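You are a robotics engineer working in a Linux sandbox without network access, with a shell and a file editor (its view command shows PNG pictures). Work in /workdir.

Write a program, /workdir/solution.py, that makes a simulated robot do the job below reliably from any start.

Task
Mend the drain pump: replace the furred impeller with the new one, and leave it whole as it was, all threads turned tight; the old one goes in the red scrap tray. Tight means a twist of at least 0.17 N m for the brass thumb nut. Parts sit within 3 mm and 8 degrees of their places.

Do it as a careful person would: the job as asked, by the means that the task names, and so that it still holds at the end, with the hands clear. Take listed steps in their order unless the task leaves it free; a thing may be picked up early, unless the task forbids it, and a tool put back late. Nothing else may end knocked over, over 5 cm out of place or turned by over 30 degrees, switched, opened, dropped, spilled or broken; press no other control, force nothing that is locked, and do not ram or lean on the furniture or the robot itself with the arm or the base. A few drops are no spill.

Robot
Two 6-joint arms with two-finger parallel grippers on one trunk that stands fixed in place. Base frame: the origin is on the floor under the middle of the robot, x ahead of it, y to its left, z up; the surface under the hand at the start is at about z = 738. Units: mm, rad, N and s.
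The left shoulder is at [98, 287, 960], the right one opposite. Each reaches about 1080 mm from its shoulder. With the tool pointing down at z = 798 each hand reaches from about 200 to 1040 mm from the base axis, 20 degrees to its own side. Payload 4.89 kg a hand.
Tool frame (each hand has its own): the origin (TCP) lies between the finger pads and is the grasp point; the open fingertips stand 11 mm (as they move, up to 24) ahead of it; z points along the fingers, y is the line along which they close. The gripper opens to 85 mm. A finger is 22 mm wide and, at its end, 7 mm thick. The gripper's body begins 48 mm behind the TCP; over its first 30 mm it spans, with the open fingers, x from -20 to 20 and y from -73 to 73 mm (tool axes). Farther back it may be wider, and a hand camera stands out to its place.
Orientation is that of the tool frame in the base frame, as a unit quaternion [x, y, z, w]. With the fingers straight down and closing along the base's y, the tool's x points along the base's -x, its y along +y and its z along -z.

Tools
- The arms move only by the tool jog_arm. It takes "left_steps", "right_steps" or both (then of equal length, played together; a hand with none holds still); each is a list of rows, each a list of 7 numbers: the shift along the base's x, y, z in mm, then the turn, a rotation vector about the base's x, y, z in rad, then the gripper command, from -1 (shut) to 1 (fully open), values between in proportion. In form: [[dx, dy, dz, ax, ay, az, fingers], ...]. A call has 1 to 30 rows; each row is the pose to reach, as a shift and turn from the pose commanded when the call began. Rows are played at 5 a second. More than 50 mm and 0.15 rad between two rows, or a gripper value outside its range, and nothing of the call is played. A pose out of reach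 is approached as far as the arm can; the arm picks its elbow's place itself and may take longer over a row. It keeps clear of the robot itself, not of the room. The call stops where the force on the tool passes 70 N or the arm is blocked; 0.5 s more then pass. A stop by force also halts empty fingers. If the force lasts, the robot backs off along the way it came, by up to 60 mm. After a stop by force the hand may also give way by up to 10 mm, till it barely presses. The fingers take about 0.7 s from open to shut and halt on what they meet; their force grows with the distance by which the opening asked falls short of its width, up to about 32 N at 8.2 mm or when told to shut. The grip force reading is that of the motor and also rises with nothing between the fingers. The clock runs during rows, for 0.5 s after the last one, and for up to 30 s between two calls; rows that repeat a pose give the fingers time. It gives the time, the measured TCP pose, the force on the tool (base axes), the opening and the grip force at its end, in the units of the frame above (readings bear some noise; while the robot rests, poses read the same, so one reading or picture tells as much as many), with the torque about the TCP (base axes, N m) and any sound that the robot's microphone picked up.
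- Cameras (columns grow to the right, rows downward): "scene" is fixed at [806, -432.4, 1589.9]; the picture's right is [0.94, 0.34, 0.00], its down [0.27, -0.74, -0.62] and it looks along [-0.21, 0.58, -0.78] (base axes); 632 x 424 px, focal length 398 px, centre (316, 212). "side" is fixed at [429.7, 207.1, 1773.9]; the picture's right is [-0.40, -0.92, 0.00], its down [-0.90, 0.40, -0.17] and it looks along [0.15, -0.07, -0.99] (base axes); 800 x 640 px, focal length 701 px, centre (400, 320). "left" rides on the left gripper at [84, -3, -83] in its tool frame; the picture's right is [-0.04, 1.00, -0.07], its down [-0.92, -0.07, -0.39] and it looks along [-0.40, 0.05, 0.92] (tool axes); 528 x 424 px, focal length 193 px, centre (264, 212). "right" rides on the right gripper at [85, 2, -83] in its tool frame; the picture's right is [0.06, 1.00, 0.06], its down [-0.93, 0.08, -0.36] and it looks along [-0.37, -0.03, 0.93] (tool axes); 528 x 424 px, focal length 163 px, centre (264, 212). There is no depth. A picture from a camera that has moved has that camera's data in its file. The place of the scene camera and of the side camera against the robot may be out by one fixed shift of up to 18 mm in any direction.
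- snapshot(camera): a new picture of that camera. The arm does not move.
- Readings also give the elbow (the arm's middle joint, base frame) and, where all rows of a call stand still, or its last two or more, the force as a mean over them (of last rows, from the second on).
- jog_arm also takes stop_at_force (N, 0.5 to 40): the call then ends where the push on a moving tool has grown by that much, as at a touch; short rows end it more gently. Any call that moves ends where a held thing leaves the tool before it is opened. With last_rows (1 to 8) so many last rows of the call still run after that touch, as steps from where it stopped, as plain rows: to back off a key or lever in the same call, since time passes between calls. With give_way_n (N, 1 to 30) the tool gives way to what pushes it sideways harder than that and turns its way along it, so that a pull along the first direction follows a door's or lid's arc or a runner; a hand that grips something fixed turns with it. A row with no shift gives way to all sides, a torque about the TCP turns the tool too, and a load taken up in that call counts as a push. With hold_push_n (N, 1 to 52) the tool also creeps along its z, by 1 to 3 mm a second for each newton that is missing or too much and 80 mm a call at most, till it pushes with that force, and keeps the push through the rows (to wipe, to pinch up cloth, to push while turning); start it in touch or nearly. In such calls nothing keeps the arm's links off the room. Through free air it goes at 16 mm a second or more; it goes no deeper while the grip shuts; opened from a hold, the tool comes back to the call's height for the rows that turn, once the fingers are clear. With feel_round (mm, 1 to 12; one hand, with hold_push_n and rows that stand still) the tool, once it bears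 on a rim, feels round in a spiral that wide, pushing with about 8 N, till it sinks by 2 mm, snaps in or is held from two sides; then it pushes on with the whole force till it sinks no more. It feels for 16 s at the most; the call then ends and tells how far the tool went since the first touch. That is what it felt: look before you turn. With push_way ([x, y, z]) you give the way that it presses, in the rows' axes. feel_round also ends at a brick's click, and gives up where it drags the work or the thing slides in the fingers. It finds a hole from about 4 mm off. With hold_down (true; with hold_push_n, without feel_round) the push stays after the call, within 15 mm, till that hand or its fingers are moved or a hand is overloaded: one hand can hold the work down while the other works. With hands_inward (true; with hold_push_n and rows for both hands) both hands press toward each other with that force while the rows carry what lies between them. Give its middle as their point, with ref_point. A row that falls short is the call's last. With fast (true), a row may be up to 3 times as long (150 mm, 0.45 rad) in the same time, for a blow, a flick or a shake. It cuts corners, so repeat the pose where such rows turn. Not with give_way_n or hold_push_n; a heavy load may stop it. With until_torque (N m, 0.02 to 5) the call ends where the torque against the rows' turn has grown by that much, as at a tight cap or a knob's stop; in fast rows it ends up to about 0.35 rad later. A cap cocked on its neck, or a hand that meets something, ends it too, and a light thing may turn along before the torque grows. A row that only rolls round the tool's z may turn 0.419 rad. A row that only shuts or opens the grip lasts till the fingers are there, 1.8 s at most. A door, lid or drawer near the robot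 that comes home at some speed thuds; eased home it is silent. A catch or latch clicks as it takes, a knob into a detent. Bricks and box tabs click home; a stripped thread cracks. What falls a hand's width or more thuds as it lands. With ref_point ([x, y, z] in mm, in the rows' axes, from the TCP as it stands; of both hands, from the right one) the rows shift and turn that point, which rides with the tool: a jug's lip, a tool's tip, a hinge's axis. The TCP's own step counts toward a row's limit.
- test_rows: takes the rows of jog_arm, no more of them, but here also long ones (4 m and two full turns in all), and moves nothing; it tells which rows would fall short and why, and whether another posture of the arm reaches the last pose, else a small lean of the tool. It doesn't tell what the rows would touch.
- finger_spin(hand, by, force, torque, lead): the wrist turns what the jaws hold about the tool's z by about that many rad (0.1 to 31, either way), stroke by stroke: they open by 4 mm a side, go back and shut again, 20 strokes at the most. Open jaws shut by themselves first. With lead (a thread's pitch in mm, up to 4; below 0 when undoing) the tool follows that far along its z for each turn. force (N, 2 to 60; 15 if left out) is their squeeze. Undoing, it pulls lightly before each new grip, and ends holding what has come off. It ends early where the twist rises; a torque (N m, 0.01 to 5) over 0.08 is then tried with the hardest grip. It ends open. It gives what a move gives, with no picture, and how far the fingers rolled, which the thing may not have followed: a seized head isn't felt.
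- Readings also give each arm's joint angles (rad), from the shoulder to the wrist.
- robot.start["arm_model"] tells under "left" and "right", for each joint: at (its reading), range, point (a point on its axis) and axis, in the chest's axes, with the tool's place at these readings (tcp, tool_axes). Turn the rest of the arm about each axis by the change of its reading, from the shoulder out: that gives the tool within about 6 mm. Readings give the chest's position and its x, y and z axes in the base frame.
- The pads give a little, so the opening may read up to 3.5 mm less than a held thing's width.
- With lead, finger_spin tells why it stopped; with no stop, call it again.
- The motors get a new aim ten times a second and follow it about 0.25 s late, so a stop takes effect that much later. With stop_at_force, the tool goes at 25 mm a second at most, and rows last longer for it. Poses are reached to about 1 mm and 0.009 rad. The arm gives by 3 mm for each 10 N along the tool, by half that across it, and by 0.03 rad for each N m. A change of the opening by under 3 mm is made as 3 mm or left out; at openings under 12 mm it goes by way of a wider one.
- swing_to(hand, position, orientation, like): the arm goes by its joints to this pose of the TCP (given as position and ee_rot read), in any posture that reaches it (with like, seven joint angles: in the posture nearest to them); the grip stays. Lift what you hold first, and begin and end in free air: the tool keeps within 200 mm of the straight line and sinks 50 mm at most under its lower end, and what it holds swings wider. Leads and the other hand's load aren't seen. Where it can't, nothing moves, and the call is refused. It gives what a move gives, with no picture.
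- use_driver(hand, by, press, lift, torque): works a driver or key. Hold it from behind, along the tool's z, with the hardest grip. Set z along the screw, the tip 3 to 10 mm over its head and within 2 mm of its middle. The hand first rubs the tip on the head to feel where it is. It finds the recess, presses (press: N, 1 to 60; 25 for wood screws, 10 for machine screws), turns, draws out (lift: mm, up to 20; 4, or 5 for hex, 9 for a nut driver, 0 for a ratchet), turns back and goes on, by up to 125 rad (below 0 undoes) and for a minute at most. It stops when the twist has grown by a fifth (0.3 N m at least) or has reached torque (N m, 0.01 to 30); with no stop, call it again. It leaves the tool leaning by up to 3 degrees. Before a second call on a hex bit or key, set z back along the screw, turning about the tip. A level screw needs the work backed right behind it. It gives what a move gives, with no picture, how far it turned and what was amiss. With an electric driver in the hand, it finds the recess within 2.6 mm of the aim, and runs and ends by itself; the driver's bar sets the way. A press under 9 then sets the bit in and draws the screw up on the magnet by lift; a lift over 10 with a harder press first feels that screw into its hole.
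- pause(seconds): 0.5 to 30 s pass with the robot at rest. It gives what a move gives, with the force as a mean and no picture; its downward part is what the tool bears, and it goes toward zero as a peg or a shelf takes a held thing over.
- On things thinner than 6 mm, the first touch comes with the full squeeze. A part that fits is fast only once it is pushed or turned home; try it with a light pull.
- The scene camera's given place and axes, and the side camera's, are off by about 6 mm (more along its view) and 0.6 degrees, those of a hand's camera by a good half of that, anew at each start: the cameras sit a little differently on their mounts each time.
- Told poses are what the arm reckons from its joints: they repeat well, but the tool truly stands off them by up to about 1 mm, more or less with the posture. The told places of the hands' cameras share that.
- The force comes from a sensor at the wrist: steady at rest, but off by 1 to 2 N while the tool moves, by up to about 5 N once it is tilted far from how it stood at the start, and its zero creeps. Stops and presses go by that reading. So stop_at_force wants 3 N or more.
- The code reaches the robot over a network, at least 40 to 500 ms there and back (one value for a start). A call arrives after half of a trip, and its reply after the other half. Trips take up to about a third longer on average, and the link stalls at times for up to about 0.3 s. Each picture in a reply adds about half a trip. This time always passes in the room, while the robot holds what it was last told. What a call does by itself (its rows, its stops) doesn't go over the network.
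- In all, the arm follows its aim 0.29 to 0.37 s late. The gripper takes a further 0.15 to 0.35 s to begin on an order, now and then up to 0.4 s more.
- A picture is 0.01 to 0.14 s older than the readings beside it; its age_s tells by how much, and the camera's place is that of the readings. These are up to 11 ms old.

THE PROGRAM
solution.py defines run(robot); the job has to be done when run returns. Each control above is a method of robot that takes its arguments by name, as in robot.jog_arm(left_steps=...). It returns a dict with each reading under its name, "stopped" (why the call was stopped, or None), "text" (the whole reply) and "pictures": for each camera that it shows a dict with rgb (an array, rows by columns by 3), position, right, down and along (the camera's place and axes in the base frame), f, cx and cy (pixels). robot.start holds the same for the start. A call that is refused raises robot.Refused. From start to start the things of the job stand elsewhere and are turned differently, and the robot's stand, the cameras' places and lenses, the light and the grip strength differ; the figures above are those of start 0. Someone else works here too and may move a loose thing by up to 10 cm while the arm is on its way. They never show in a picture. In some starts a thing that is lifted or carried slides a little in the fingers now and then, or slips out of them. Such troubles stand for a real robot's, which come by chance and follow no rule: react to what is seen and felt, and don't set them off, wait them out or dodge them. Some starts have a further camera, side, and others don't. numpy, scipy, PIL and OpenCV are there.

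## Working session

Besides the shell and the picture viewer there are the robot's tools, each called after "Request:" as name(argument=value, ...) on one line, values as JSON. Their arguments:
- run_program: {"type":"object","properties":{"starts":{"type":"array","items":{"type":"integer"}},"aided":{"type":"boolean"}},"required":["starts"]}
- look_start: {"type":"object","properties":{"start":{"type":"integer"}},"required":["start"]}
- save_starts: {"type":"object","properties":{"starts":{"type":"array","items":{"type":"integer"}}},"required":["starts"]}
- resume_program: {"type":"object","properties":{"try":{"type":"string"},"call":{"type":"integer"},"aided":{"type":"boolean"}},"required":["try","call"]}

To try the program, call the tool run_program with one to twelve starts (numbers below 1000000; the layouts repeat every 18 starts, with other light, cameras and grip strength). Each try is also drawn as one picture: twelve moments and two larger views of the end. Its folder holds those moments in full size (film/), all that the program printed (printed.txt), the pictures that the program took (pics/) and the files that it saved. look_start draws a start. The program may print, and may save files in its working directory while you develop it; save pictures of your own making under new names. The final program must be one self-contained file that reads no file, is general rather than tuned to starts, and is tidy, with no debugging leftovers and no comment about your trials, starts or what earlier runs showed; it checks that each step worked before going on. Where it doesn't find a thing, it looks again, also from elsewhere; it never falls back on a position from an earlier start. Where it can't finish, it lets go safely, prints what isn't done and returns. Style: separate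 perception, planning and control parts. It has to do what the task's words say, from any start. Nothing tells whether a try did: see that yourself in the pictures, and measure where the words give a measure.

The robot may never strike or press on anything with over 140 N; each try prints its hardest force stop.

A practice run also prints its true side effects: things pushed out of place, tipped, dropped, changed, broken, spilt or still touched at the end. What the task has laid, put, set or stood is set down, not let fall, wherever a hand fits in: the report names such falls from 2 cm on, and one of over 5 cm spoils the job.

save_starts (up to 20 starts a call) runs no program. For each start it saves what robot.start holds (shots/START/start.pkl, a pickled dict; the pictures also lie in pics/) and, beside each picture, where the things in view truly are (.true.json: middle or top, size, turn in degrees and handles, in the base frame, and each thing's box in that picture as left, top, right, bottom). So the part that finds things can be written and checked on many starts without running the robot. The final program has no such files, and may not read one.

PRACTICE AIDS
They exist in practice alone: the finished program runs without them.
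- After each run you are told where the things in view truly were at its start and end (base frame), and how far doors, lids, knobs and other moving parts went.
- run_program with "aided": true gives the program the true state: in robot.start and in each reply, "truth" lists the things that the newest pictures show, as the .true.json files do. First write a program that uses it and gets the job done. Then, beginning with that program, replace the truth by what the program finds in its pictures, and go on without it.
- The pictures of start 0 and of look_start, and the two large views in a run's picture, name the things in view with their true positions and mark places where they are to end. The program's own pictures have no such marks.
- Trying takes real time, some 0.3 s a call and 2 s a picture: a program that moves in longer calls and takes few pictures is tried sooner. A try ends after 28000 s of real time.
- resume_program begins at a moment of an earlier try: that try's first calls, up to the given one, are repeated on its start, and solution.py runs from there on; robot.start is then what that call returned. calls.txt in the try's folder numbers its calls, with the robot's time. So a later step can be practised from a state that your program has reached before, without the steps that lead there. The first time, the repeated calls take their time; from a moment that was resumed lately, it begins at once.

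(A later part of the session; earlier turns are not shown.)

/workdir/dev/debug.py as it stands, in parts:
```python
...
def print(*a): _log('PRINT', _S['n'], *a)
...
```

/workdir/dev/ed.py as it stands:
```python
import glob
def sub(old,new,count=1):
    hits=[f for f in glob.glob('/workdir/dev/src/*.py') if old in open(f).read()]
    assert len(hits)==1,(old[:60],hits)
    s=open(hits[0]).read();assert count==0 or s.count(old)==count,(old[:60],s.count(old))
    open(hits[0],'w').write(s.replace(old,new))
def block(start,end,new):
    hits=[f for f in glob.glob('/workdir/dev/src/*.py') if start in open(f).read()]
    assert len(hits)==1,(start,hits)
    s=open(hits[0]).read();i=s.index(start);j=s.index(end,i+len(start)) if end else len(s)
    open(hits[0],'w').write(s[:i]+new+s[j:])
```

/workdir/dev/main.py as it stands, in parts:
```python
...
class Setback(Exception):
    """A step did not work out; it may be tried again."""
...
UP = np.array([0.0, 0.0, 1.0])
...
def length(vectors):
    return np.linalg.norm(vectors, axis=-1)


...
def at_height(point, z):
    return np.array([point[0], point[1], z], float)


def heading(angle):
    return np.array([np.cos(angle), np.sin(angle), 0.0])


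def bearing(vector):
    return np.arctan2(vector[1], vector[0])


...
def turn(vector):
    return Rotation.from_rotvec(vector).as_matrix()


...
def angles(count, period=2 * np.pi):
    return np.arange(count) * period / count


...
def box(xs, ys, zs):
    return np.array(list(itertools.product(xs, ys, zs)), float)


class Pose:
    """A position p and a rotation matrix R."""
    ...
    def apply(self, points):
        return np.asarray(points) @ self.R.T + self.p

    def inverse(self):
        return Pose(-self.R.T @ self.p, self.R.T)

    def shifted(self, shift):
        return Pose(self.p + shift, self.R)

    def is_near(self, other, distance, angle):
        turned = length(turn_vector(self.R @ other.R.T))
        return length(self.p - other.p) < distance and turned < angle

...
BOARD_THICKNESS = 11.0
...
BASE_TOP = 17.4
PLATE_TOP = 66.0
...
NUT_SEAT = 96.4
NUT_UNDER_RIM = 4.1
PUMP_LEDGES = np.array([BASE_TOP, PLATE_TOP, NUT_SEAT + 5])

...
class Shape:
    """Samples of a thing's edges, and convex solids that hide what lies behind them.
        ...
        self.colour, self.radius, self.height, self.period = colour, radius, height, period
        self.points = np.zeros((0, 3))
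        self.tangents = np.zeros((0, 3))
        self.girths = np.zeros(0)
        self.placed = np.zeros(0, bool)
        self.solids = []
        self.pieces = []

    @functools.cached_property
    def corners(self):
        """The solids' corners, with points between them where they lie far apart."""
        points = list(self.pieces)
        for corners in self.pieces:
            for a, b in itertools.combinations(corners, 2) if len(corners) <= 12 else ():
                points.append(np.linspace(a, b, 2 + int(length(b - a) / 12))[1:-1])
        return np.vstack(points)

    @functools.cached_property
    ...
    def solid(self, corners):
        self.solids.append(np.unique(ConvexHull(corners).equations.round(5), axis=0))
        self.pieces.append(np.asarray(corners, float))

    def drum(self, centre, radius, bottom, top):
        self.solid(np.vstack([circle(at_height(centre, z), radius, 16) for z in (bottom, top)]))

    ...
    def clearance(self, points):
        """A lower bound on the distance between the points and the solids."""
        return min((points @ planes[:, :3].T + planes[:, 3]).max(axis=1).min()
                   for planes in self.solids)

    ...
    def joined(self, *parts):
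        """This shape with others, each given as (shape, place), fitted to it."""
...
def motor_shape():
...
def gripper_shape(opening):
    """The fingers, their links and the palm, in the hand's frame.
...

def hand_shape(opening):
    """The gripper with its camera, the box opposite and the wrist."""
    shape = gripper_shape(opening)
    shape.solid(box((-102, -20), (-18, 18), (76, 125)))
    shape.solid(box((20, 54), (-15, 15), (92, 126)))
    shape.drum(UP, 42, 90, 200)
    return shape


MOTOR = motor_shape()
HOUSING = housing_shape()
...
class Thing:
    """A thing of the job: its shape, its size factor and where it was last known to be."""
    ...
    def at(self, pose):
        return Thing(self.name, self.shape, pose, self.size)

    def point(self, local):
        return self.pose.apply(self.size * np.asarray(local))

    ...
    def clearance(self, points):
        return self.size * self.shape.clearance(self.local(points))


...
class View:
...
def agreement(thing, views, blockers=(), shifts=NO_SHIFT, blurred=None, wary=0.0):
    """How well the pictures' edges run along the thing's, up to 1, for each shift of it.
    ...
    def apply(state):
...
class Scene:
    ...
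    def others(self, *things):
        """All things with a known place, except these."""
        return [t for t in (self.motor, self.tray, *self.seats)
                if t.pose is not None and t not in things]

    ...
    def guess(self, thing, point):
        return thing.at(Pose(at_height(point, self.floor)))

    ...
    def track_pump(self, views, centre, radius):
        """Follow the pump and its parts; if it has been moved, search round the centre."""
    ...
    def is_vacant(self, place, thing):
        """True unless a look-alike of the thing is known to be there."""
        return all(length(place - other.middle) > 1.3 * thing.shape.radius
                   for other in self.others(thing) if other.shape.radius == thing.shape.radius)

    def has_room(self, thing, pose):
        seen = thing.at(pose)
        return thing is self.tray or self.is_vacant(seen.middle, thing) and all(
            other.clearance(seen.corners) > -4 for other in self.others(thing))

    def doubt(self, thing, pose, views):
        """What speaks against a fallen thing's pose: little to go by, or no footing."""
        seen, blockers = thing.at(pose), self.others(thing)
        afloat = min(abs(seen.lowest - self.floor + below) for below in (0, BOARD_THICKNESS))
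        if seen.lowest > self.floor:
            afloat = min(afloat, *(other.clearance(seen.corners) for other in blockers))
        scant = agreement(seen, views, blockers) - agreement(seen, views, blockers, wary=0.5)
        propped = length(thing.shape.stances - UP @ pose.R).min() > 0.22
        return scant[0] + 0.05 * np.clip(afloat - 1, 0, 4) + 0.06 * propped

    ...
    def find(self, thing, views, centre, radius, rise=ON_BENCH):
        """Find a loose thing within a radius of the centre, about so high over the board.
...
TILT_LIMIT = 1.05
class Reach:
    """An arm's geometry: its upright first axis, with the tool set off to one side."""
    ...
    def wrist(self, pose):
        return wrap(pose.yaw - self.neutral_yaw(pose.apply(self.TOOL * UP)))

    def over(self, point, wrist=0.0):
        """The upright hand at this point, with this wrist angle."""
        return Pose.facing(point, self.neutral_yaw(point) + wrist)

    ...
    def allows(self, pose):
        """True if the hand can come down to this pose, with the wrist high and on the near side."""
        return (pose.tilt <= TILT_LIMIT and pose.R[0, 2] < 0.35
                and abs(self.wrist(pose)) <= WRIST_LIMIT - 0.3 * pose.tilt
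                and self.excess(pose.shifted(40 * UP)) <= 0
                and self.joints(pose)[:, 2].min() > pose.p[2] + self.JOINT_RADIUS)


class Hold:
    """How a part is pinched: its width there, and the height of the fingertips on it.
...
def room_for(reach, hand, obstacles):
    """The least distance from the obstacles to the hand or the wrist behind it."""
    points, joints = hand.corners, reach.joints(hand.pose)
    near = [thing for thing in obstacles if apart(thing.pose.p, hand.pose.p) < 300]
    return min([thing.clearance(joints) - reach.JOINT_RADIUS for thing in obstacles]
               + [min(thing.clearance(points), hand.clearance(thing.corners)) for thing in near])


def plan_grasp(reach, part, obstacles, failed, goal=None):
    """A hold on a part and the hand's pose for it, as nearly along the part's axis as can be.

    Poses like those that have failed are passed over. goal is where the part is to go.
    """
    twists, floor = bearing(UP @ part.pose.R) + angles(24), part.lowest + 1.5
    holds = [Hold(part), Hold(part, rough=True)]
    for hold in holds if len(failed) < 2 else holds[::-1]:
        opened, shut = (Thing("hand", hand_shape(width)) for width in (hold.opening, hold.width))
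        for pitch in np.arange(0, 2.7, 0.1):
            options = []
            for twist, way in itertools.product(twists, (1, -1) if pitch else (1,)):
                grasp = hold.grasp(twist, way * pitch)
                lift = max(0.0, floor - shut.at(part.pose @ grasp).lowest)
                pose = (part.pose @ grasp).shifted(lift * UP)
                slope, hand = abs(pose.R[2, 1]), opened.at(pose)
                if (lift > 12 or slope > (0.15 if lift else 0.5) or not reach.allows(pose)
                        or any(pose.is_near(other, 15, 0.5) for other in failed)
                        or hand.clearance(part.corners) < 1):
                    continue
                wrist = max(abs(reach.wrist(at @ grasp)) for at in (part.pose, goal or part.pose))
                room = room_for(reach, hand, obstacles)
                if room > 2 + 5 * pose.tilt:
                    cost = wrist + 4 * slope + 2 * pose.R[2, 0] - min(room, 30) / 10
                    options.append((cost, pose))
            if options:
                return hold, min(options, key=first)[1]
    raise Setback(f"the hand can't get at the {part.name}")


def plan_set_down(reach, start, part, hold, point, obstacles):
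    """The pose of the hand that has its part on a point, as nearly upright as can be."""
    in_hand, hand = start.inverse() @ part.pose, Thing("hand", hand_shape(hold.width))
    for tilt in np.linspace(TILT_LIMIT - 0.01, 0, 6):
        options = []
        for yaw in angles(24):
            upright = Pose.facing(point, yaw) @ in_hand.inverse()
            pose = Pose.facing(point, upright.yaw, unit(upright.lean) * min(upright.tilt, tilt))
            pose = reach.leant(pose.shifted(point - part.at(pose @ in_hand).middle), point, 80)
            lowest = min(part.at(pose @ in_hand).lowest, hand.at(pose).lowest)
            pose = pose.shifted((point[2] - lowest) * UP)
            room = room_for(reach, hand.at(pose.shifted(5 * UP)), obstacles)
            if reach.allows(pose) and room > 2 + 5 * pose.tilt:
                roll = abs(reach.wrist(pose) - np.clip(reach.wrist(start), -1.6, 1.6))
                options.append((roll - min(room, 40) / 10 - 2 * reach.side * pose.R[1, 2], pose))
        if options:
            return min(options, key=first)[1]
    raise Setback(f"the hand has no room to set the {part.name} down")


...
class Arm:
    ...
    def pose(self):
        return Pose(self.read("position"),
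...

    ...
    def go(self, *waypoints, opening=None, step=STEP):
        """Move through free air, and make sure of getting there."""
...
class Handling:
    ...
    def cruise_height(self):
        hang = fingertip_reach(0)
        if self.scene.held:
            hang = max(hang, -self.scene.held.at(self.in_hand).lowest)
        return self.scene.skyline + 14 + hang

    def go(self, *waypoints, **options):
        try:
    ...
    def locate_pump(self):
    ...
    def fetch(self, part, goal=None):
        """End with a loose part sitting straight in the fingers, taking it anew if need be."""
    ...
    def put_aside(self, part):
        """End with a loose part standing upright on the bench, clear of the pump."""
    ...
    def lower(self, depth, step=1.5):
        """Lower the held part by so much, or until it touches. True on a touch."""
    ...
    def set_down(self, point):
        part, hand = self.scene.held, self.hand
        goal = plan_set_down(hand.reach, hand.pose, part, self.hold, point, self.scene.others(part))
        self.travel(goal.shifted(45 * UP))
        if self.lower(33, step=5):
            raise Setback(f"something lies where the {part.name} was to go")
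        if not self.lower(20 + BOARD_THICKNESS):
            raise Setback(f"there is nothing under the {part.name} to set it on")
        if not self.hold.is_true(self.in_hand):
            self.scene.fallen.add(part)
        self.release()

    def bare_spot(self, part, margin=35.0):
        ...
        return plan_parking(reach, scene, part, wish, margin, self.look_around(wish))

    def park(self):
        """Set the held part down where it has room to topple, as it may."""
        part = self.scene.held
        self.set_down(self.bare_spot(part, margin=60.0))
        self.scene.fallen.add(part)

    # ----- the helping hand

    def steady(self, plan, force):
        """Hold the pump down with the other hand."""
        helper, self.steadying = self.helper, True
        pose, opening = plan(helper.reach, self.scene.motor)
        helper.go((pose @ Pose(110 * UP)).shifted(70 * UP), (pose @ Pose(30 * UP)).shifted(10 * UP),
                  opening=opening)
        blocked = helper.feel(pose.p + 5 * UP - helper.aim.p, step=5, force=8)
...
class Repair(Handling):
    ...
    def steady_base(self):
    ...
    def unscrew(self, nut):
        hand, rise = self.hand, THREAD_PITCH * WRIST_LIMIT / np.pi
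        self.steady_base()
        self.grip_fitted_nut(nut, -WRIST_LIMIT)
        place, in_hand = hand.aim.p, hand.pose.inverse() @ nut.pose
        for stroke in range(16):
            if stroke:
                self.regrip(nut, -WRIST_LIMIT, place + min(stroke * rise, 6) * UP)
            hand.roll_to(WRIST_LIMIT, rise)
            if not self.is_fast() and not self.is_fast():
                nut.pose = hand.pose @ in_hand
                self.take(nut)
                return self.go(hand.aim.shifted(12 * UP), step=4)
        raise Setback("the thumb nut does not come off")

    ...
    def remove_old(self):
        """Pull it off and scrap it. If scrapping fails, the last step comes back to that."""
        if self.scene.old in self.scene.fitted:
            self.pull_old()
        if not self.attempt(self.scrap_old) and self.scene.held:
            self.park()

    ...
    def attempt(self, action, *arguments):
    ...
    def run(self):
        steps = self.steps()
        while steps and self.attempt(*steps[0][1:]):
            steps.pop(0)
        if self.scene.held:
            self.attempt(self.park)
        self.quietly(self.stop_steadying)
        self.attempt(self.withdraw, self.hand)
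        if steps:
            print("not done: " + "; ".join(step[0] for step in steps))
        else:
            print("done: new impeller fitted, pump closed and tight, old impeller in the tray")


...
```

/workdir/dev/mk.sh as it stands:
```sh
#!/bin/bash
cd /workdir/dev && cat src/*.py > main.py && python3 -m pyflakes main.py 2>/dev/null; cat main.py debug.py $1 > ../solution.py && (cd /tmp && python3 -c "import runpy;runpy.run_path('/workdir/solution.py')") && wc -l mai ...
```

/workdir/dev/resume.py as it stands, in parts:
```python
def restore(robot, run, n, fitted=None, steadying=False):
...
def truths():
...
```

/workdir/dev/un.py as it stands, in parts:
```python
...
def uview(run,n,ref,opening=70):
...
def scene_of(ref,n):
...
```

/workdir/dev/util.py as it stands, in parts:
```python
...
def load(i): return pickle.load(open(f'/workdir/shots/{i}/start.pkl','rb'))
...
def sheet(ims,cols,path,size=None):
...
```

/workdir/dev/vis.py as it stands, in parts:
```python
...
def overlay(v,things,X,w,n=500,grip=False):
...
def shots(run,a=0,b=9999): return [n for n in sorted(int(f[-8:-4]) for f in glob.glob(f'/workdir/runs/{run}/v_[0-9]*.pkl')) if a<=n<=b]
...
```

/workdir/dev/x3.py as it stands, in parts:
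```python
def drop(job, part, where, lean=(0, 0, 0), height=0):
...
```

View /workdir/dev/a.png

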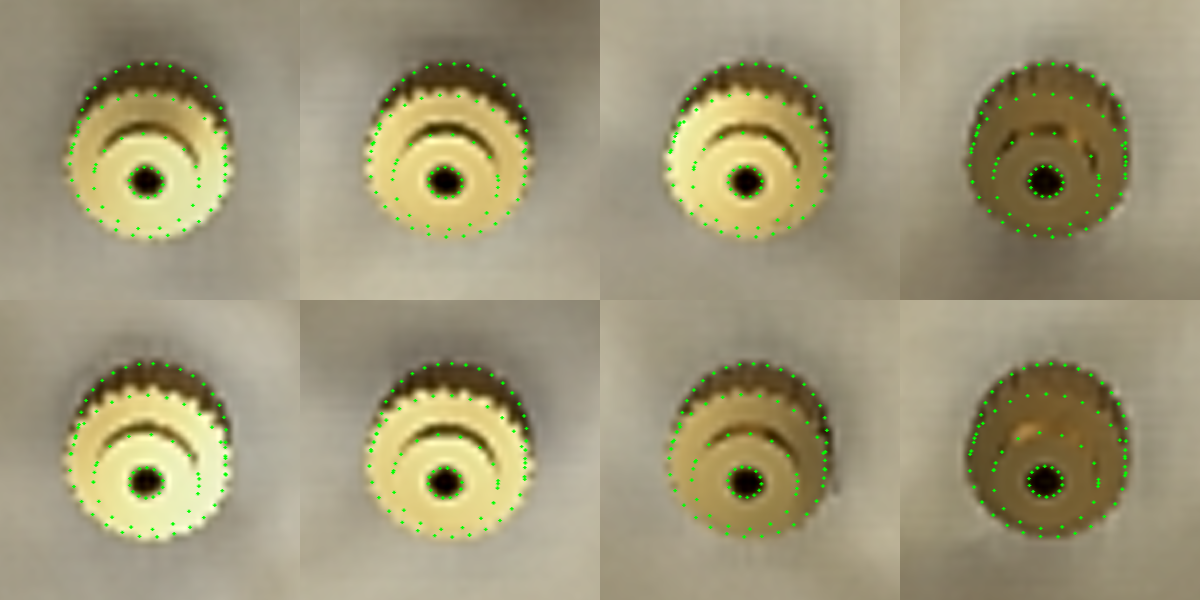

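```bash
cd /workdir/dev && cat resume.py x3.py; cat > t3.py <<'EOF'
from un import *
ref='025_start62210';run='024_start62210'
s=scene_of(ref,shots(ref,502)[0]);nut=s.nuts[1];nut.pose=M.Pose([833.9,247.2,776.4],M.turn([np.pi-0.01,0,0]))
st=load(2);reach=M.Reach(st['chest position']+np.array(st['arm_model']['left']['point'][0])@np.array(st['chest axes']))
hold,g=M.plan_grasp(reach,nut,s.others(nut),[]);print('grasp tilt',g.tilt,hold.rough)
ih=g.inverse()@nut.pose;start=reach.over(np.array([673,145,930.]));nut.pose=start@ih
goal=M.plan_set_down(reach,start,nut,hold,np.array([620,200,s.floor]),s.others(nut))
print('set-down tilt',goal.tilt,'nut over floor',nut.at(goal@ih).lowest-s.floor,'fingers',M.Thing('',M.gripper_shape(hold.width),goal).lowest-s.floor,'hand',M.Thing('',M.hand_shape(hold.width),goal).lowest-s.floor,'nut tilt',np.degrees((goal@ih).tilt))
EOF
python3 t3.py; grep -n snapshot ../runs/024_start162224/calls.txt | sed -n '95,135p' | tr '\n' ';'
```

```text
def restore(robot, run, n, fitted=None, steadying=False):
    import glob
    s0 = pickle.load(open('/workdir/shots/0/start.pkl', 'rb'))
    robot.start.setdefault('arm_model', s0['arm_model'])
    _S['job'] = job = Repair(_Robot(robot)); _S['n'] = n
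    fs = [f for f in sorted(glob.glob(f'/workdir/runs/{run}/v_*.pkl')) if int(f[-8:-4]) > n]
    p = next(q for q in (pickle.load(open(f, 'rb')) for f in fs) if 'err' in q)
    sc = job.scene; job.hand.camera_error[:] = p['err']; sc.fitted = []
    pool = [sc.motor, sc.tray, *sc.seats]
    for name, P, R, k, fit_, held in p['things']:
        t = next(x for x in pool if x.name == name); pool.remove(t)
        t.pose, t.size = Pose(P, R), k
        if fit_: sc.fitted.append(t)
    sc.resize(sc.motor.size)
    for a in (job.hand, job.helper): a.ask_opening(a.opening)
    job.steadying = bool(job.helper.pose.tilt > 0.3)
    return job
def guarded(f):
    def run(robot):
        import builtins
        try: f(robot)
        except Exception: _log('PRINT CRASH', traceback.format_exc()); builtins.print(traceback.format_exc())
        builtins.print(''.join(l[6:200].rstrip() + '\n' for l in open('log.txt') if l.startswith('PRINT'))[-2500:])
    return run
def probe(job, nut):
    hand = job.hand
    top = nut.point(NUT_TOP * UP) + fingertip_reach(0) * UP
    job.travel(hand.reach.over(top + 9 * UP), opening=0)
    hand.feel(-14 * UP, step=0.7, force=5); z = hand.pose.p[2]
    hand.go(hand.aim.shifted(20 * UP))
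    return round(float(z - fingertip_reach(0) - NUT_TOP * nut.size), 2)
def probe_ear(job, i):
    hand, h = job.hand, job.scene.housing
    top = h.point(HOUSING_TOP * UP) + fingertip_reach(0) * UP
    job.travel(hand.reach.over(top + 9 * UP), opening=19 * h.size)
    hand.feel(-14 * UP, step=0.7, force=5); z = hand.pose.p[2]
    hand.go(hand.aim.shifted(20 * UP))
    return round(z - fingertip_reach(0), 2)
def curve(job, nut, by, step, limit):
    hand = job.hand; out = []
    job.reach_for(nut, hand.reach.over(nut.pose.p + Hold(nut).grasp(0).p, 2.8), job.pump_views)
    for w in np.arange(2.8 - step, 2.79 - by, -step):
        hand.roll_to(w); out.append(round(100 * hand.twist))
        if hand.twist > limit: break
    job.release()
    return out
def truths():
    return [(x['name'][-7:], x['foot_top_z'][0], x['tilt']) for x in _S['truth'] if 'nut' in x['name'] or 'housing' in x['name']]
def drop(job, part, where, lean=(0, 0, 0), height=0):
    sc, hand = job.scene, job.hand
    _log('DROP', _S['n'], part.name, where, lean)
    if not job.attempt(job.fetch, part): return
    p = at_height(sc.motor.pose.p + where, job.cruise_height() + height)
    job.travel(Pose.facing(p, hand.reach.neutral_yaw(p) + (1.2 if lean[0] < 0 else 0) * -1, lean))
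    hand.open_to(60); hand.rest(); hand.open_to(0)
    try: job.check_hold()
    except Setback: job.recover()
    n = _S['n']; ok = job.attempt(job.put_aside, part)
    print(part.name, 'aside', ok, _S['n'] - n, _true(part))
@guarded
def run(robot):
    job = restore(robot, '019_start9', 329); sc = job.scene
    for part, where, lean in [(sc.new, (-140, -60, 0), (-1.0, 0, 0)), (sc.nuts[1], (20, -15, 0), (0, 0, 0)), (sc.new, (25, 15, 0), (0, 0, 0)), (sc.housing, (-60, 330, 0), (-0.9, 0, 0)),
                              (sc.housing, (-25, 60, 0), (0, 0, 0)), (sc.nuts[0], (-60, 20, 0), (0, 0, 0))]:
        drop(job, part, where, lean)
grasp tilt 1.031592653589793 False
set-down tilt 1.0400000000000003 nut over floor 30.82896520856184 fingers 27.425556842244305 hand 0.0 nut tilt 60.73352628386726
428:428 862.1 s snapshot;433:433 887.0 s snapshot;435:435 890.3 s snapshot;437:437 892.6 s snapshot;439:439 894.9 s snapshot;443:443 913.1 s snapshot;449:449 922.2 s snapshot;452:452 927.8 s snapshot;454:454 930.4 s snapshot;463:463 949.5 s snapshot;465:465 952.0 s snapshot;467:467 963.0 s snapshot;469:469 965.4 s snapshot;471:471 967.7 s snapshot;473:473 970.0 s snapshot;477:477 987.9 s snapshot;483:483 997.0 s snapshot;486:486 1002.6 s snapshot;488:488 1005.2 s snapshot;494:494 1021.3 s snapshot;496:496 1024.8 s snapshot;504:504 1046.1 s snapshot;506:506 1048.6 s snapshot;512:512 1064.8 s snapshot;514:514 1067.3 s snapshot;516:516 1069.4 s snapshot;518:518 1072.0 s snapshot;524:524 1098.0 s snapshot;526:526 1100.5 s snapshot;528:528 1107.0 s snapshot;530:530 1109.5 s snapshot;532:532 1116.7 s snapshot;534:534 1119.2 s snapshot;536:536 1127.0 s snapshot;538:538 1129.5 s snapshot;540:540 1136.1 s snapshot;542:542 1138.6 s snapshot;544:544 1145.0 s snapshot;546:546 1147.5 s snapshot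;550:550 1162.7 s snapshot;552:552 1165.2 s snapshot;
```

```bash
cd /workdir/dev && cat > e2.py <<'EOF'
from ed import *
block('def hand_shape(opening):','MOTOR = motor_shape()','''def wrist_shape():
    """The camera, the box opposite it and the wrist, in the hand's frame."""
    shape = Shape()
    shape.solid(box((-102, -20), (-18, 18), (76, 125)))
    shape.solid(box((20, 54), (-15, 15), (92, 126)))
    shape.drum(UP, 42, 90, 200)
    return shape


def hand_shape(opening):
    return gripper_shape(opening).joined((WRIST, np.zeros(3)))


WRIST = wrist_shape()
''')
sub('''    for tilt in np.linspace(TILT_LIMIT - 0.01, 0, 6):''','''    for tilt in np.linspace(TILT_LIMIT - 0.01, 0, 11):''')
sub('''            if reach.allows(pose) and room > 2 + 5 * pose.tilt:
                roll''','''            camera_clear = pose.apply(WRIST.corners)[:, 2].min() > point[2] + 10
            if reach.allows(pose) and camera_clear and room > 2 + 5 * pose.tilt:
                roll''')
sub('''        if not self.lower(20 + BOARD_THICKNESS):''','''        if not self.lower(25 + BOARD_THICKNESS):''')
block('    def park(self):','    # ----- the helping hand','''    def park(self):
        """Set the held part, if any, down where it has room to topple, as it may."""
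        part = self.scene.held
        if part:
            self.set_down(self.bare_spot(part, margin=60.0))
            self.scene.fallen.add(part)

''')
sub('''        if not self.attempt(self.scrap_old) and self.scene.held:''','''        if not self.attempt(self.scrap_old):''')
sub('''        if self.scene.held:
            self.attempt(self.park)
''','''        self.attempt(self.park)
''')
block('    def has_room(self, thing, pose):','    def doubt(','''    def has_room(self, thing, pose):
        """False if the thing would lie inside another, save for the mouth of the inlet."""
        seen = thing.at(pose)
        in_inlet = length(seen.middle - at_height(self.motor.pose.p, self.skyline)) < 10
        corners = seen.corners + (14 if in_inlet else 3) * UP
        return thing is self.tray or self.is_vacant(seen.middle, thing) and all(
            other.clearance(corners) > -4 for other in self.others(thing))

''')
sub('''PUMP_LEDGES = np.array([BASE_TOP, PLATE_TOP, NUT_SEAT + 5])''','''PUMP_LEDGES = np.array([BASE_TOP, PLATE_TOP, NUT_SEAT + 2, NUT_SEAT + 14])''')
sub('''            return
        self.steady_base()
        self.fetch(nut)
''','''            return
        if nut is self.scene.held or nut in self.scene.fallen:
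            self.put_aside(nut)
        self.steady_base()
        self.fetch(nut)
''')
EOF
python3 e2.py && python3 t3.py && python3 t1.py | grep -v array\(\\[\ 66.*array.*array.*array | cut -c1-100; cat > t4.py <<'EOF'
from un import *
import time
ref='025_start162224';run='024_start162224'
s=scene_of(ref,shots(ref,407)[0]);print([(t.name,t.pose.p) for t in s.fitted])
vs=[uview(run,n,ref) for n in (570,572)];print(s.track_pump(vs,s.motor.pose.p,160))
nut=s.nuts[1];s.fallen.add(nut);nut.pose=s.guess(nut,s.motor.pose.p).pose
t=time.time();print(s.find(nut,vs,nut.pose.p,160),time.time()-t,nut.middle,np.degrees(nut.pose.tilt),M.agreement(nut,vs,s.others(nut)),s.skyline)
sheet([overlay(v,[nut,s.housing],nut.middle,30,400) for v in vs],2,'a.png')
st=load(8);reach=M.Reach(st['chest position']+np.array(st['arm_model']['left']['point'][0])@np.array(st['chest axes']))
t=time.time();hold,g=M.plan_grasp(reach,nut,s.others(nut),[]);print('grasp tilt',g.tilt,hold.rough,time.time()-t,M.Thing('',M.gripper_shape(hold.width),g).lowest)
EOF
python3 t4.py
```

```text
grasp tilt 1.031592653589793 False
set-down tilt 0.7280000000000002 nut over floor 0.6929267989042955 fingers 0.0 hand 0.0 nut tilt 78.60980949194895
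(360, 362) True [ 671.46 -148.01  749.25] 747.1893418986014
0.4351934595171735 [ 666.65 -142.54  748.46] True -4.787337876351785 [(np.float64(0.44), array([ 666
(366, 368) True [ 673.49 -146.8   747.53] 747.1893418986014
0.57838353702806 [ 666.46 -142.7   750.15] True -1.3828632444609639 [(np.float64(0.58), array([ 666.
(398, 401) True [ 671.36 -148.1   748.91] 747.1893418986014
0.4705984837913078 [ 666.55 -142.73  747.8 ] True -5.113040016624723 [(np.float64(0.47), array([ 666
(441, 444) True [ 671.25 -148.04  748.81] 747.1893418986014
0.4743344118099666 [ 666.37 -142.73  748.16] True -4.656740270264663 [(np.float64(0.47), array([ 666
(520, 522) True [ 673.6  -147.    747.28] 747.1893418986014
0.5963092421827221 [ 666.55 -142.82  751.52] True 0.2461054395400879 [(np.float64(0.6), array([ 666.
[('housing', array([752.29, 114.26, 815.36])), ('new impeller', array([752.27, 114.21, 817.48])), ('thumb nut', array([799.34, 102.27, 849.58]))]
True
True 11.642354965209961 [752.35 114.81 870.89] 41.6021868218707 [0.74] 868.1205875267057
grasp tilt 0.5349779145333119 True 0.5954711437225342 859.7335759218738
```

View /workdir/dev/a.png

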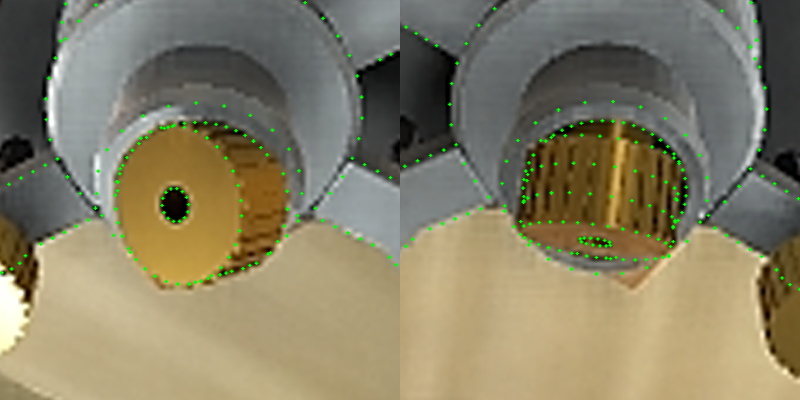

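```bash
cd /workdir/dev && cat > e3.py <<'EOF'
from ed import *
block('def plan_grasp(','def plan_set_down(','''def grasps(reach, part, hold, pitch, least_lift):
    """The hand's reachable poses for a hold at this pitch, as (in the part's frame, as placed).

    They are lifted as far as needed to keep the fingertips off what the part lies on.
    """
    shut, floor = Thing("hand", hand_shape(hold.width)), part.lowest + 1.5
    twists = bearing(UP @ part.pose.R) + angles(24)
    for twist, way in itertools.product(twists, (1, -1) if pitch else (1,)):
        grasp = hold.grasp(twist, way * pitch)
        lift = max(least_lift, floor - shut.at(part.pose @ grasp).lowest)
        pose = (part.pose @ grasp).shifted(lift * UP)
        if lift <= 12 and abs(pose.R[2, 1]) <= (0.15 if lift else 0.5) and reach.allows(pose):
            yield grasp, pose


def plan_grasp(reach, part, obstacles, failed, goal=None):
    """A hold on a part and the hand's pose for it, as deep and as straight as can be.

    Poses like those that have failed are passed over. goal is where the part is to go.
    """
    holds = [Hold(part), Hold(part, rough=True)]
    for lift, hold in itertools.product((0, 2, 4), holds if len(failed) < 2 else holds[::-1]):
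        opened, shut = (Thing("hand", hand_shape(width)) for width in (hold.opening, hold.width))
        for pitch in np.arange(0, 2.7, 0.1):
            options = []
            for grasp, pose in grasps(reach, part, hold, pitch, lift):
                if (any(pose.is_near(other, 15, 0.5) for other in failed)
                        or opened.at(pose).clearance(part.corners) < 1):
                    continue
                room = room_for(reach, opened.at(pose), obstacles)
                if room > 2 + 5 * pose.tilt and room_for(reach, shut.at(pose), obstacles) > 0:
                    roll = max(abs(reach.wrist(p @ grasp)) for p in (part.pose, goal or part.pose))
                    cost = roll + 4 * abs(pose.R[2, 1]) + 2 * pose.R[2, 0] - min(room, 30) / 10
                    options.append((cost, pose))
            if options:
                return hold, min(options, key=first)[1]
    raise Setback(f"the hand can't get at the {part.name}")


''')
sub('''def hand_shape(opening):''','''@functools.cache
def hand_shape(opening):''')
EOF
python3 e3.py && python3 t4.py && python3 t3.py; grep -n -A3 -B8 '^504 ' ../runs/024_start162224/calls.txt;  grep -n snapshot ../runs/024_start62210/calls.txt | sed -n '95,135p' | awk '{print $1,$2}' | tr '\n' ';'
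```

```text
[('housing', array([752.29, 114.26, 815.36])), ('new impeller', array([752.27, 114.21, 817.48])), ('thumb nut', array([799.34, 102.27, 849.58]))]
True
True 11.407236337661743 [752.35 114.81 870.89] 41.6021868218707 [0.74] 868.1205875267057
grasp tilt 0.026095136071439293 False 1.469764232635498 869.6942646959552
grasp tilt 1.031592653589793 False
set-down tilt 0.7280000000000002 nut over floor 0.6929267989042955 fingers 0.0 hand 0.0 nut tilt 78.60980949194895
496-496 1024.8 s snapshot
497-497 1027.6 s jog_arm
498-498 1029.3 s jog_arm
499-499 1032.0 s jog_arm
500-500 1034.3 s jog_arm
501-501 1036.1 s jog_arm
502-502 1042.6 s jog_arm
503-503 1045.9 s jog_arm
504:504 1046.1 s snapshot
505-505 1048.4 s jog_arm
506-506 1048.6 s snapshot
507-507 1055.9 s jog_arm
450:450 901.5;455:455 927.2;457:457 929.4;459:459 931.6;461:461 933.8;466:466 952.6;472:472 961.4;477:477 970.9;479:479 973.2;485:485 989.3;487:487 991.7;489:489 994.7;491:491 997.0;496:496 1021.0;498:498 1023.2;500:500 1025.5;502:502 1027.7;507:507 1046.5;513:513 1055.3;516:516 1061.4;518:518 1063.8;525:525 1082.6;527:527 1085.0;533:533 1101.1;535:535 1103.4;536:536 1104.2;538:538 1107.7;540:540 1110.1;550:550 1141.8;552:552 1144.3;558:558 1161.0;560:560 1163.4;561:561 1164.1;563:563 1166.7;565:565 1169.2;575:575 1200.1;577:577 1202.7;583:583 1218.5;585:585 1220.9;586:586 1221.7;588:588 1224.3;
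```

```bash
cd /workdir/dev && grep -n "def grasps" src/*.py && cat > x4.py <<'EOF'
@guarded
def run(robot):
    job = restore(robot, '025_start162224', 406); sc = job.scene; _S['n'] = 504
    sc.nuts[2].pose = Pose((699, 350, sc.floor))
    nut = sc.nuts[1]; sc.fallen.add(nut); nut.pose = Pose(sc.motor.pose.p)
    job.locate_pump()
    print('start nut', job.attempt(job.start_nut, nut), truths())
EOF
cat > x5.py <<'EOF'
@guarded
def run(robot):
    job = restore(robot, '025_start62210', 501); sc = job.scene; _S['n'] = 496
    sc.nuts[2].pose = Pose((748, 175, sc.floor))
    nut = sc.nuts[1]; sc.fallen.add(nut); nut.pose = Pose((810, 200, sc.floor))
    job.locate_pump()
    print('start nut', job.attempt(job.start_nut, nut), truths())
EOF
./mk.sh "resume.py x4.py"
```

```text
src/d_planning.py:106:def grasps(reach, part, hold, pitch, least_lift):
2016 main.py
```

Request:
resume_program(try="024_start162224", call=504, aided=true)

```text
start 162224: the program ran to its end; ended at 1236 s after 87 calls; force stops 0; side effects: drain motor is still touched; picture: runs/026_start162224/film.png
truly, at the start (base frame, mm): pump motor middle [751.0, 113.0, 803.0], turned -104.0 degrees; pump housing middle [751.0, 113.0, 842.0], turned -104.0 degrees; new impeller middle [751.0, -26.0, 759.0], turned -17.0 degrees; brass thumb nut middle [798.0, 101.0, 857.0], turned -111.0 degrees; brass thumb nut middle [738.0, 159.0, 857.0], turned -65.0 degrees; brass thumb nut middle [717.0, 78.0, 856.0], turned 180.0 degrees; furred impeller middle [751.0, 113.0, 831.0], turned -104.0 degrees; drain scrap top [795.0, -160.0, 751.0], turned -3.0 degrees; red scrap tray middle [795.0, -160.0, 760.0], turned -3.0 degrees; yellow t-shirt middle [768.0, -438.0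, 767.0], its own corners (two of the hem, then the upper outer ends) [[691.0, -459.0, 737.0], [760.0, -436.0, 737.0], [836.0, -524.0, 736.0], [698.0, -375.0, 736.0]], the middle of its top edge [854.0, -442.0, 740.0], 21% lying open; drain pump work board middle [760.0, 159.0, 741.0], turned -76.0 degrees
truly, at the end (base frame, mm): pump motor middle [752.0, 115.0, 803.0], turned -104.0 degrees; pump housing middle [753.0, 115.0, 842.0], turned -104.0 degrees; new impeller middle [752.0, 115.0, 831.0], turned -26.0 degrees; brass thumb nut middle [799.0, 103.0, 859.0], turned -177.0 degrees; brass thumb nut middle [738.0, 161.0, 859.0], turned 167.0 degrees; brass thumb nut middle [698.0, 350.0, 756.0], turned -66.0 degrees; furred impeller middle [791.0, -153.0, 763.0], turned 39.0 degrees; drain scrap top [796.0, -159.0, 751.0], turned -3.0 degrees; drain pump work board middle [761.0, 160.0, 741.0], turned -76.0 degrees; red scrap tray middle [796.0, -159.0, 760.0], turned -3.0 degrees; drain pump leaflet middle [1020.0, 292.0, 868.0], turned -78.0 degrees
591 start nut True [('housing', 816.0, 0), ('umb nut', 851.0, 0), ('umb nut', 882.0, 0), ('umb nut', 747.0, 0)]
```

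```bash
cd /workdir/dev && ./mk.sh "resume.py x5.py"
```

```text
2016 main.py
```

Request:
resume_program(try="024_start62210", call=496, aided=true)

```text
start 62210: the program ran to its end; ended at 1323 s after 139 calls; force stops 0; side effects: drain motor is still touched; picture: runs/027_start62210/film.png
truly, at the start (base frame, mm): pump motor middle [702.0, -46.0, 815.0], turned -67.0 degrees; pump housing middle [702.0, -46.0, 853.0], turned -67.0 degrees; new impeller middle [598.0, -69.0, 772.0], turned -26.0 degrees; brass thumb nut middle [746.0, -28.0, 867.0], turned -131.0 degrees; brass thumb nut middle [664.0, -18.0, 867.0], turned -37.0 degrees; brass thumb nut middle [697.0, -93.0, 868.0], turned -31.0 degrees; furred impeller middle [702.0, -46.0, 842.0], turned -67.0 degrees; drain scrap top [618.0, -312.0, 764.0], turned 158.0 degrees; red scrap tray middle [618.0, -312.0, 773.0], turned 158.0 degrees; drain pump work board middle [702.0, 7.0, 754.0], turned -97.0 degrees; yellow t-shirt middle [480.0, -652.0, 780.0], its own corners (two of the hem, then the upper outer ends) [[401.0, -644.0, 750.0], [474.0, -647.0, 750.0], [514.0, -756.0, 749.0], [437.0, -567.0, 749.0]], the middle of its top edge [559.0, -686.0, 753.0], 21% lying open
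truly, at the end (base frame, mm): pump motor middle [702.0, -45.0, 815.0], turned -65.0 degrees; pump housing middle [703.0, -44.0, 853.0], turned -65.0 degrees; new impeller middle [702.0, -45.0, 842.0], turned -65.0 degrees; brass thumb nut middle [745.0, -26.0, 871.0], turned 85.0 degrees; brass thumb nut middle [664.0, -18.0, 871.0], turned 30.0 degrees; brass thumb nut middle [747.0, 175.0, 768.0], turned 32.0 degrees; furred impeller middle [615.0, -302.0, 776.0], turned 47.0 degrees; drain scrap top [619.0, -312.0, 764.0], turned 158.0 degrees; drain pump work board middle [702.0, 7.0, 754.0], turned -97.0 degrees; red scrap tray middle [619.0, -312.0, 773.0], turned 158.0 degrees; drain pump leaflet middle [980.0, -80.0, 881.0], turned -98.0 degrees
635 start nut True [('housing', 828.0, 0), ('umb nut', 862.0, 0), ('umb nut', 892.0, 0), ('umb nut', 760.0, 0)]
```

```bash
cd /workdir/dev && grep -h -E 'SEE.*(find|see_held)|PRINT' ../runs/026_start162224/log.txt ../runs/027_start62210/log.txt | cut -c1-170; python3 tq.py 025_start62210 025_start162224 025_start19998 | cut -c1-400
```

```text
SEE 512 find 12.1s True 0.69 thumb nut [750.5 121.9 862.3] err [ 0.  -1.2  5.3] yaw 0.0 tilt 41/42
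SEE 520 find 13.1s True 0.75 thumb nut [750.8 122.  862.6] err [ 0.2 -1.1  5.6] yaw -0.0 tilt 42/42
SEE 545 find 9.2s True 0.89 thumb nut [781.9 339.9 745.6] err [-0.1 -0.1 -1.4] yaw -0.0 tilt 0/0
SEE 553 find 6.8s True 0.80 thumb nut [781.9 340.  746.7] err [-0.1 -0.  -0.3] yaw -0.0 tilt 0/0
SEE 570 find 0.4s True 0.87 thumb nut [781.9 340.  746.2] err [-0.1 -0.  -0.8] yaw 0.0 tilt 0/0
SEE 578 see_held 0.0s believed thumb nut [781.5 339.7 771.4] err [ 0.5 -0.3 -0.6] yaw -0.0 tilt 0/0 | seen 0.79 thumb nut [781.5 339.7 771.4] err [ 0.5 -0.3 -0.6] yaw -0.
SEE 581 see_held 0.0s believed thumb nut [737.7 161.1 882. ] err [-0.3  0.1 -0.1] yaw 0.0 tilt 1/0 | seen 0.76 thumb nut [737.7 161.1 882. ] err [-0.3  0.1 -0.1] yaw 0.0 
PRINT 591 start nut True [('housing', 816.0, 0), ('umb nut', 851.0, 0), ('umb nut', 882.0, 0), ('umb nut', 747.0, 0)]
SEE 505 find 3.4s True 0.77 thumb nut [834.  247.2 776.7] err [-0.3 -0.1 -0.8] yaw 0.0 tilt 178/180
SEE 513 find 3.8s True 0.75 thumb nut [834.  247.3 776.5] err [-0.1  0.4 -0.6] yaw 0.0 tilt 179/180
SEE 539 find 10.7s True 0.59 thumb nut [730.5 -19.  892.9] err [-13.9   5.9  12.8] yaw -0.0 tilt 173/0
SEE 547 find 15.8s False -0.02 thumb nut [730.5 -19.  892.9] err [-13.9   5.9  12.8] yaw -0.0 tilt 173/0
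SEE 556 find 3.0s True 0.58 thumb nut [607.6 113.5 770.5] err [ 1.  -0.8  4.3] yaw -0.0 tilt 90/90
SEE 564 find 5.7s True 0.67 thumb nut [607.7 113.6 770.2] err [ 1.1 -0.7  4.2] yaw 0.0 tilt 89/90
SEE 589 find 10.4s True 0.86 thumb nut [615.4 111.5 759.4] err [-0.6 -0.5 -0.6] yaw -0.0 tilt 0/0
SEE 597 find 6.2s True 0.85 thumb nut [615.7 111.7 759.4] err [-0.3 -0.3 -0.6] yaw -0.0 tilt 0/0
SEE 614 find 0.3s True 0.86 thumb nut [615.4 111.5 760. ] err [-0.6 -0.5 -0. ] yaw -0.0 tilt 0/0
SEE 622 see_held 0.0s believed thumb nut [614.9 112.  784.2] err [-1.1  0.   0.2] yaw -0.0 tilt 0/0 | seen 0.82 thumb nut [614.9 112.  784.2] err [-1.1  0.   0.2] yaw -0.
SEE 625 see_held 0.0s believed thumb nut [663.7 -17.9 892.4] err [0.7 0.1 0.4] yaw 0.0 tilt 0/0 | seen 0.79 thumb nut [663.7 -17.9 892.4] err [0.7 0.1 0.4] yaw 0.0 tilt 0
PRINT 635 start nut True [('housing', 828.0, 0), ('umb nut', 862.0, 0), ('umb nut', 892.0, 0), ('umb nut', 760.0, 0)]
62210 g 59.0 peak 94 | 2/1/28 11/10/50 23/14/71 39/34/94 38/39/86 | last [[-3, 38], [4, 35, 39], [-3, 86]]
162224 g 51.3 peak 51 | 15/34/32 41/50/36 46/51/38 | last [[7, 46], [11, 51], [6, 38]]
19998 g 91.0 peak 53 | 4/5/9 5/14/43 5/38/50 5/46/50 25/38/46 39/45/53 | last [[-2, 35, 39], [18, 45], [2, 53]]
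```

```bash
cd /workdir/dev && cat tq.py; grep -il crack ../runs/*/log.txt ../runs/*/printed.txt 2>/dev/null; grep -ih -B2 crack ../runs/*/log.txt | cut -c1-220 | head -20; python3 tq.py $(ls ../runs | grep -E '^02[23]_') | cut -c1-330
```

```text
import re,sys
for run in sys.argv[1:]:
    on=False;V=[];shut=False;g=0
    for l in open(f'/workdir/runs/{run}/log.txt'):
        if l.startswith('STEP'): on='tighten' in l
        m=re.search(r'^\s+(\d+) t\d+ l (\d+) \[(.*?)\].*-> \[(.*?)\] w(\S+) F \[(.*?)\] T (\S+) o (\S+) g (\S+)',l)
        if on and m:
            s=float(m[3].split()[6])==-1
            if s and not shut: V.append([])
            if s: V[-1].append(round(100*float(m[7])));g=m[9]
            shut=s
    if V: print(run[9:],'g',g,'peak',max(map(max,V)),'|',' '.join('/'.join(f'{max(v)}' for v in V[i:i+3]) for i in range(0,len(V),3)),'| last',V[-3:])
11 g 71.6 peak 59 | 22/24/16 45/59/44 | last [[3, 14, 23, 31, 45], [2, 59], [-8, 23, 33, 44]]
13 g 78.0 peak 89 | 88/13/18 85/47/41 89/34/67 | last [[-3, 14, -22, 89], [-1, 14, 19, 26, 34], [2, -8, 27, 32, 32, 67]]
16 g 90.7 peak 157 | 61/15/16 86/67/111 81/112/126 19/99/98 131/27/76 92/140/36 98/141/28 132/150/41 138/145/157 59 | last [[-4, 145], [10, 157], [5, 59]]
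17 g 53.7 peak 69 | 10/11/19 58/42/37 69/34/57 | last [[-2, 69], [-7, 14, 34], [6, 57]]
3 g 78.6 peak 40 | 22/15/19 40/36/34 | last [[-15, 40], [1, 5, 11, 25, 36], [2, 15, 17, 34]]
5 g 36.8 peak 46 | 20/16/15 46/42/38 | last [[4, 34, 17, 7, 22, 46], [9, 18, 24, 35, 42], [9, 21, 32, 38]]
7 g 80.7 peak 46 | 15/18/14 40/43/46 | last [[1, 20, 32, 40], [7, 35, 43], [7, 23, 28, 46]]
9 g 73.6 peak 45 | 13/18/23 45/39/42 | last [[-3, 23, 35, 45], [0, 28, 39], [-3, 42]]
16 g 90.4 peak 62 | 3/3/3 4/5/37 3/42/50 4/49/52 9/43/39 51/54/62 48/50/57 | last [[-5, 48], [3, 50], [3, 57]]
180 g 65.7 peak 50 | 2/2/2 4/3/3 3/16/4 42/36/4 41/46/33 49/41/39 44/42/50 | last [[5, 36, 44], [9, 34, 36, 42], [14, 50]]
181 g 71.8 peak 66 | 3/4/2 43/36/37 66/36/47 | last [[-8, 66], [-8, 36], [23, 33, 47]]
182 g 44.5 peak 51 | 5/5/3 5/3/3 4/4/3 3/6/5 20/11/10 36/39/43 47/39/51 | last [[8, 47], [-2, 39], [5, 23, 51]]
188 g 41.8 peak 42 | 24/14/3 34/37/33 38/42/34 | last [[-3, 31, 29, 23, 16, 38], [-11, 42], [1, 27, 23, 12, 34]]
190 g 40.1 peak 63 | 39/13/20 44/42/35 63/39/42 | last [[3, 63], [17, 27, 39], [17, 42]]
195 g 85.7 peak 59 | -1/21/30 6/40/32 32/43/33 37/59/36 | last [[-2, 37], [21, 59], [-1, 36]]
202 g 89.0 peak 65 | 9/7/8 8/30/14 30/51/45 46/65/51 | last [[4, 46], [22, 37, 65], [18, 51]]
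204 g 89.6 peak 59 | 3/4/4 6/4/3 5/25/8 22/56/23 38/59/40 37/48/44 | last [[2, 37], [-19, 48], [2, 34, 44]]
210 g 94.3 peak 47 | 39/38/41 47/40/39 | last [[10, 47], [29, 40], [3, 39]]
212 g 36.1 peak 50 | 1/1/2 1/1/2 1/2/14 8/19/36 38/35/48 40/42/50 | last [[9, 40], [10, 42], [7, 50]]
229 g 35.5 peak 70 | 70/12/24 64/22/37 62/49/37 60/44/45 | last [[9, 60], [-11, 44], [16, 31, 33, 45]]
```

```bash
cd /workdir/dev && cat > x6.py <<'EOF'
@guarded
def run(robot):
    job = restore(robot, '025_start162224', 368); sc = job.scene
    rng = np.random.default_rng(5); nuts = list(sc.nuts)
    for i in range(12):
        where = rng.uniform(22, 75) * heading(rng.uniform(0, 6.28))
        if not nuts: break
        part = nuts[i % len(nuts)]
        drop(job, part, where)
        if part in sc.fallen: nuts.remove(part)
EOF
./mk.sh "resume.py x6.py"
```

```text
2016 main.py
```

Request:
resume_program(try="025_start162224", call=368, aided=true)

```text
start 162224: the program ran to its end; ended at 786 s after 0 calls; force stops 0; side effects: the hand isn't clear of drain housing; picture: runs/028_start162224/film.png
truly, at the start (base frame, mm): pump motor middle [751.0, 113.0, 803.0], turned -104.0 degrees; pump housing middle [751.0, 113.0, 842.0], turned -104.0 degrees; new impeller middle [751.0, -26.0, 759.0], turned -17.0 degrees; brass thumb nut middle [798.0, 101.0, 857.0], turned -111.0 degrees; brass thumb nut middle [738.0, 159.0, 857.0], turned -65.0 degrees; brass thumb nut middle [717.0, 78.0, 856.0], turned 180.0 degrees; furred impeller middle [751.0, 113.0, 831.0], turned -104.0 degrees; drain scrap top [795.0, -160.0, 751.0], turned -3.0 degrees; red scrap tray middle [795.0, -160.0, 760.0], turned -3.0 degrees; yellow t-shirt middle [768.0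, -438.0, 767.0], its own corners (two of the hem, then the upper outer ends) [[691.0, -459.0, 737.0], [760.0, -436.0, 737.0], [836.0, -524.0, 736.0], [698.0, -375.0, 736.0]], the middle of its top edge [854.0, -442.0, 740.0], 21% lying open; drain pump work board middle [760.0, 159.0, 741.0], turned -76.0 degrees
truly, at the end (base frame, mm): pump motor middle [752.0, 114.0, 803.0], turned -104.0 degrees; pump housing middle [752.0, 114.0, 842.0], turned -104.0 degrees; new impeller middle [752.0, 114.0, 831.0], turned -14.0 degrees; brass thumb nut middle [721.0, 303.0, 756.0], turned -48.0 degrees; brass thumb nut middle [775.0, 339.0, 756.0], turned -30.0 degrees; brass thumb nut middle [698.0, 357.0, 756.0], turned -51.0 degrees; furred impeller middle [790.0, -153.0, 763.0], turned 39.0 degrees; drain scrap top [795.0, -159.0, 751.0], turned -3.0 degrees; drain pump work board middle [760.0, 159.0, 741.0], turned -76.0 degrees; red scrap tray middle [795.0, -159.0, 760.0], turned -3.0 degrees; drain pump leaflet middle [1020.0, 292.0, 868.0], turned -78.0 degrees
Traceback (most recent call last):
  File "solution.py", line 2097, in run
    try: f(robot)
         ~^^^^^^^
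  File "solution.py", line 2133, in run
    drop(job, part, where)
    ^^^^
NameError: name 'drop' is not defined

CRASH Traceback (most recent call last):
```

```bash
cd /workdir/dev && sed -n '1,/^@guarded/p' x3.py | head -n -1 >> resume.py && tail -11 resume.py | head -2 && ./mk.sh "resume.py x6.py"
```

```text
def drop(job, part, where, lean=(0, 0, 0), height=0):
    sc, hand = job.scene, job.hand
2016 main.py
```

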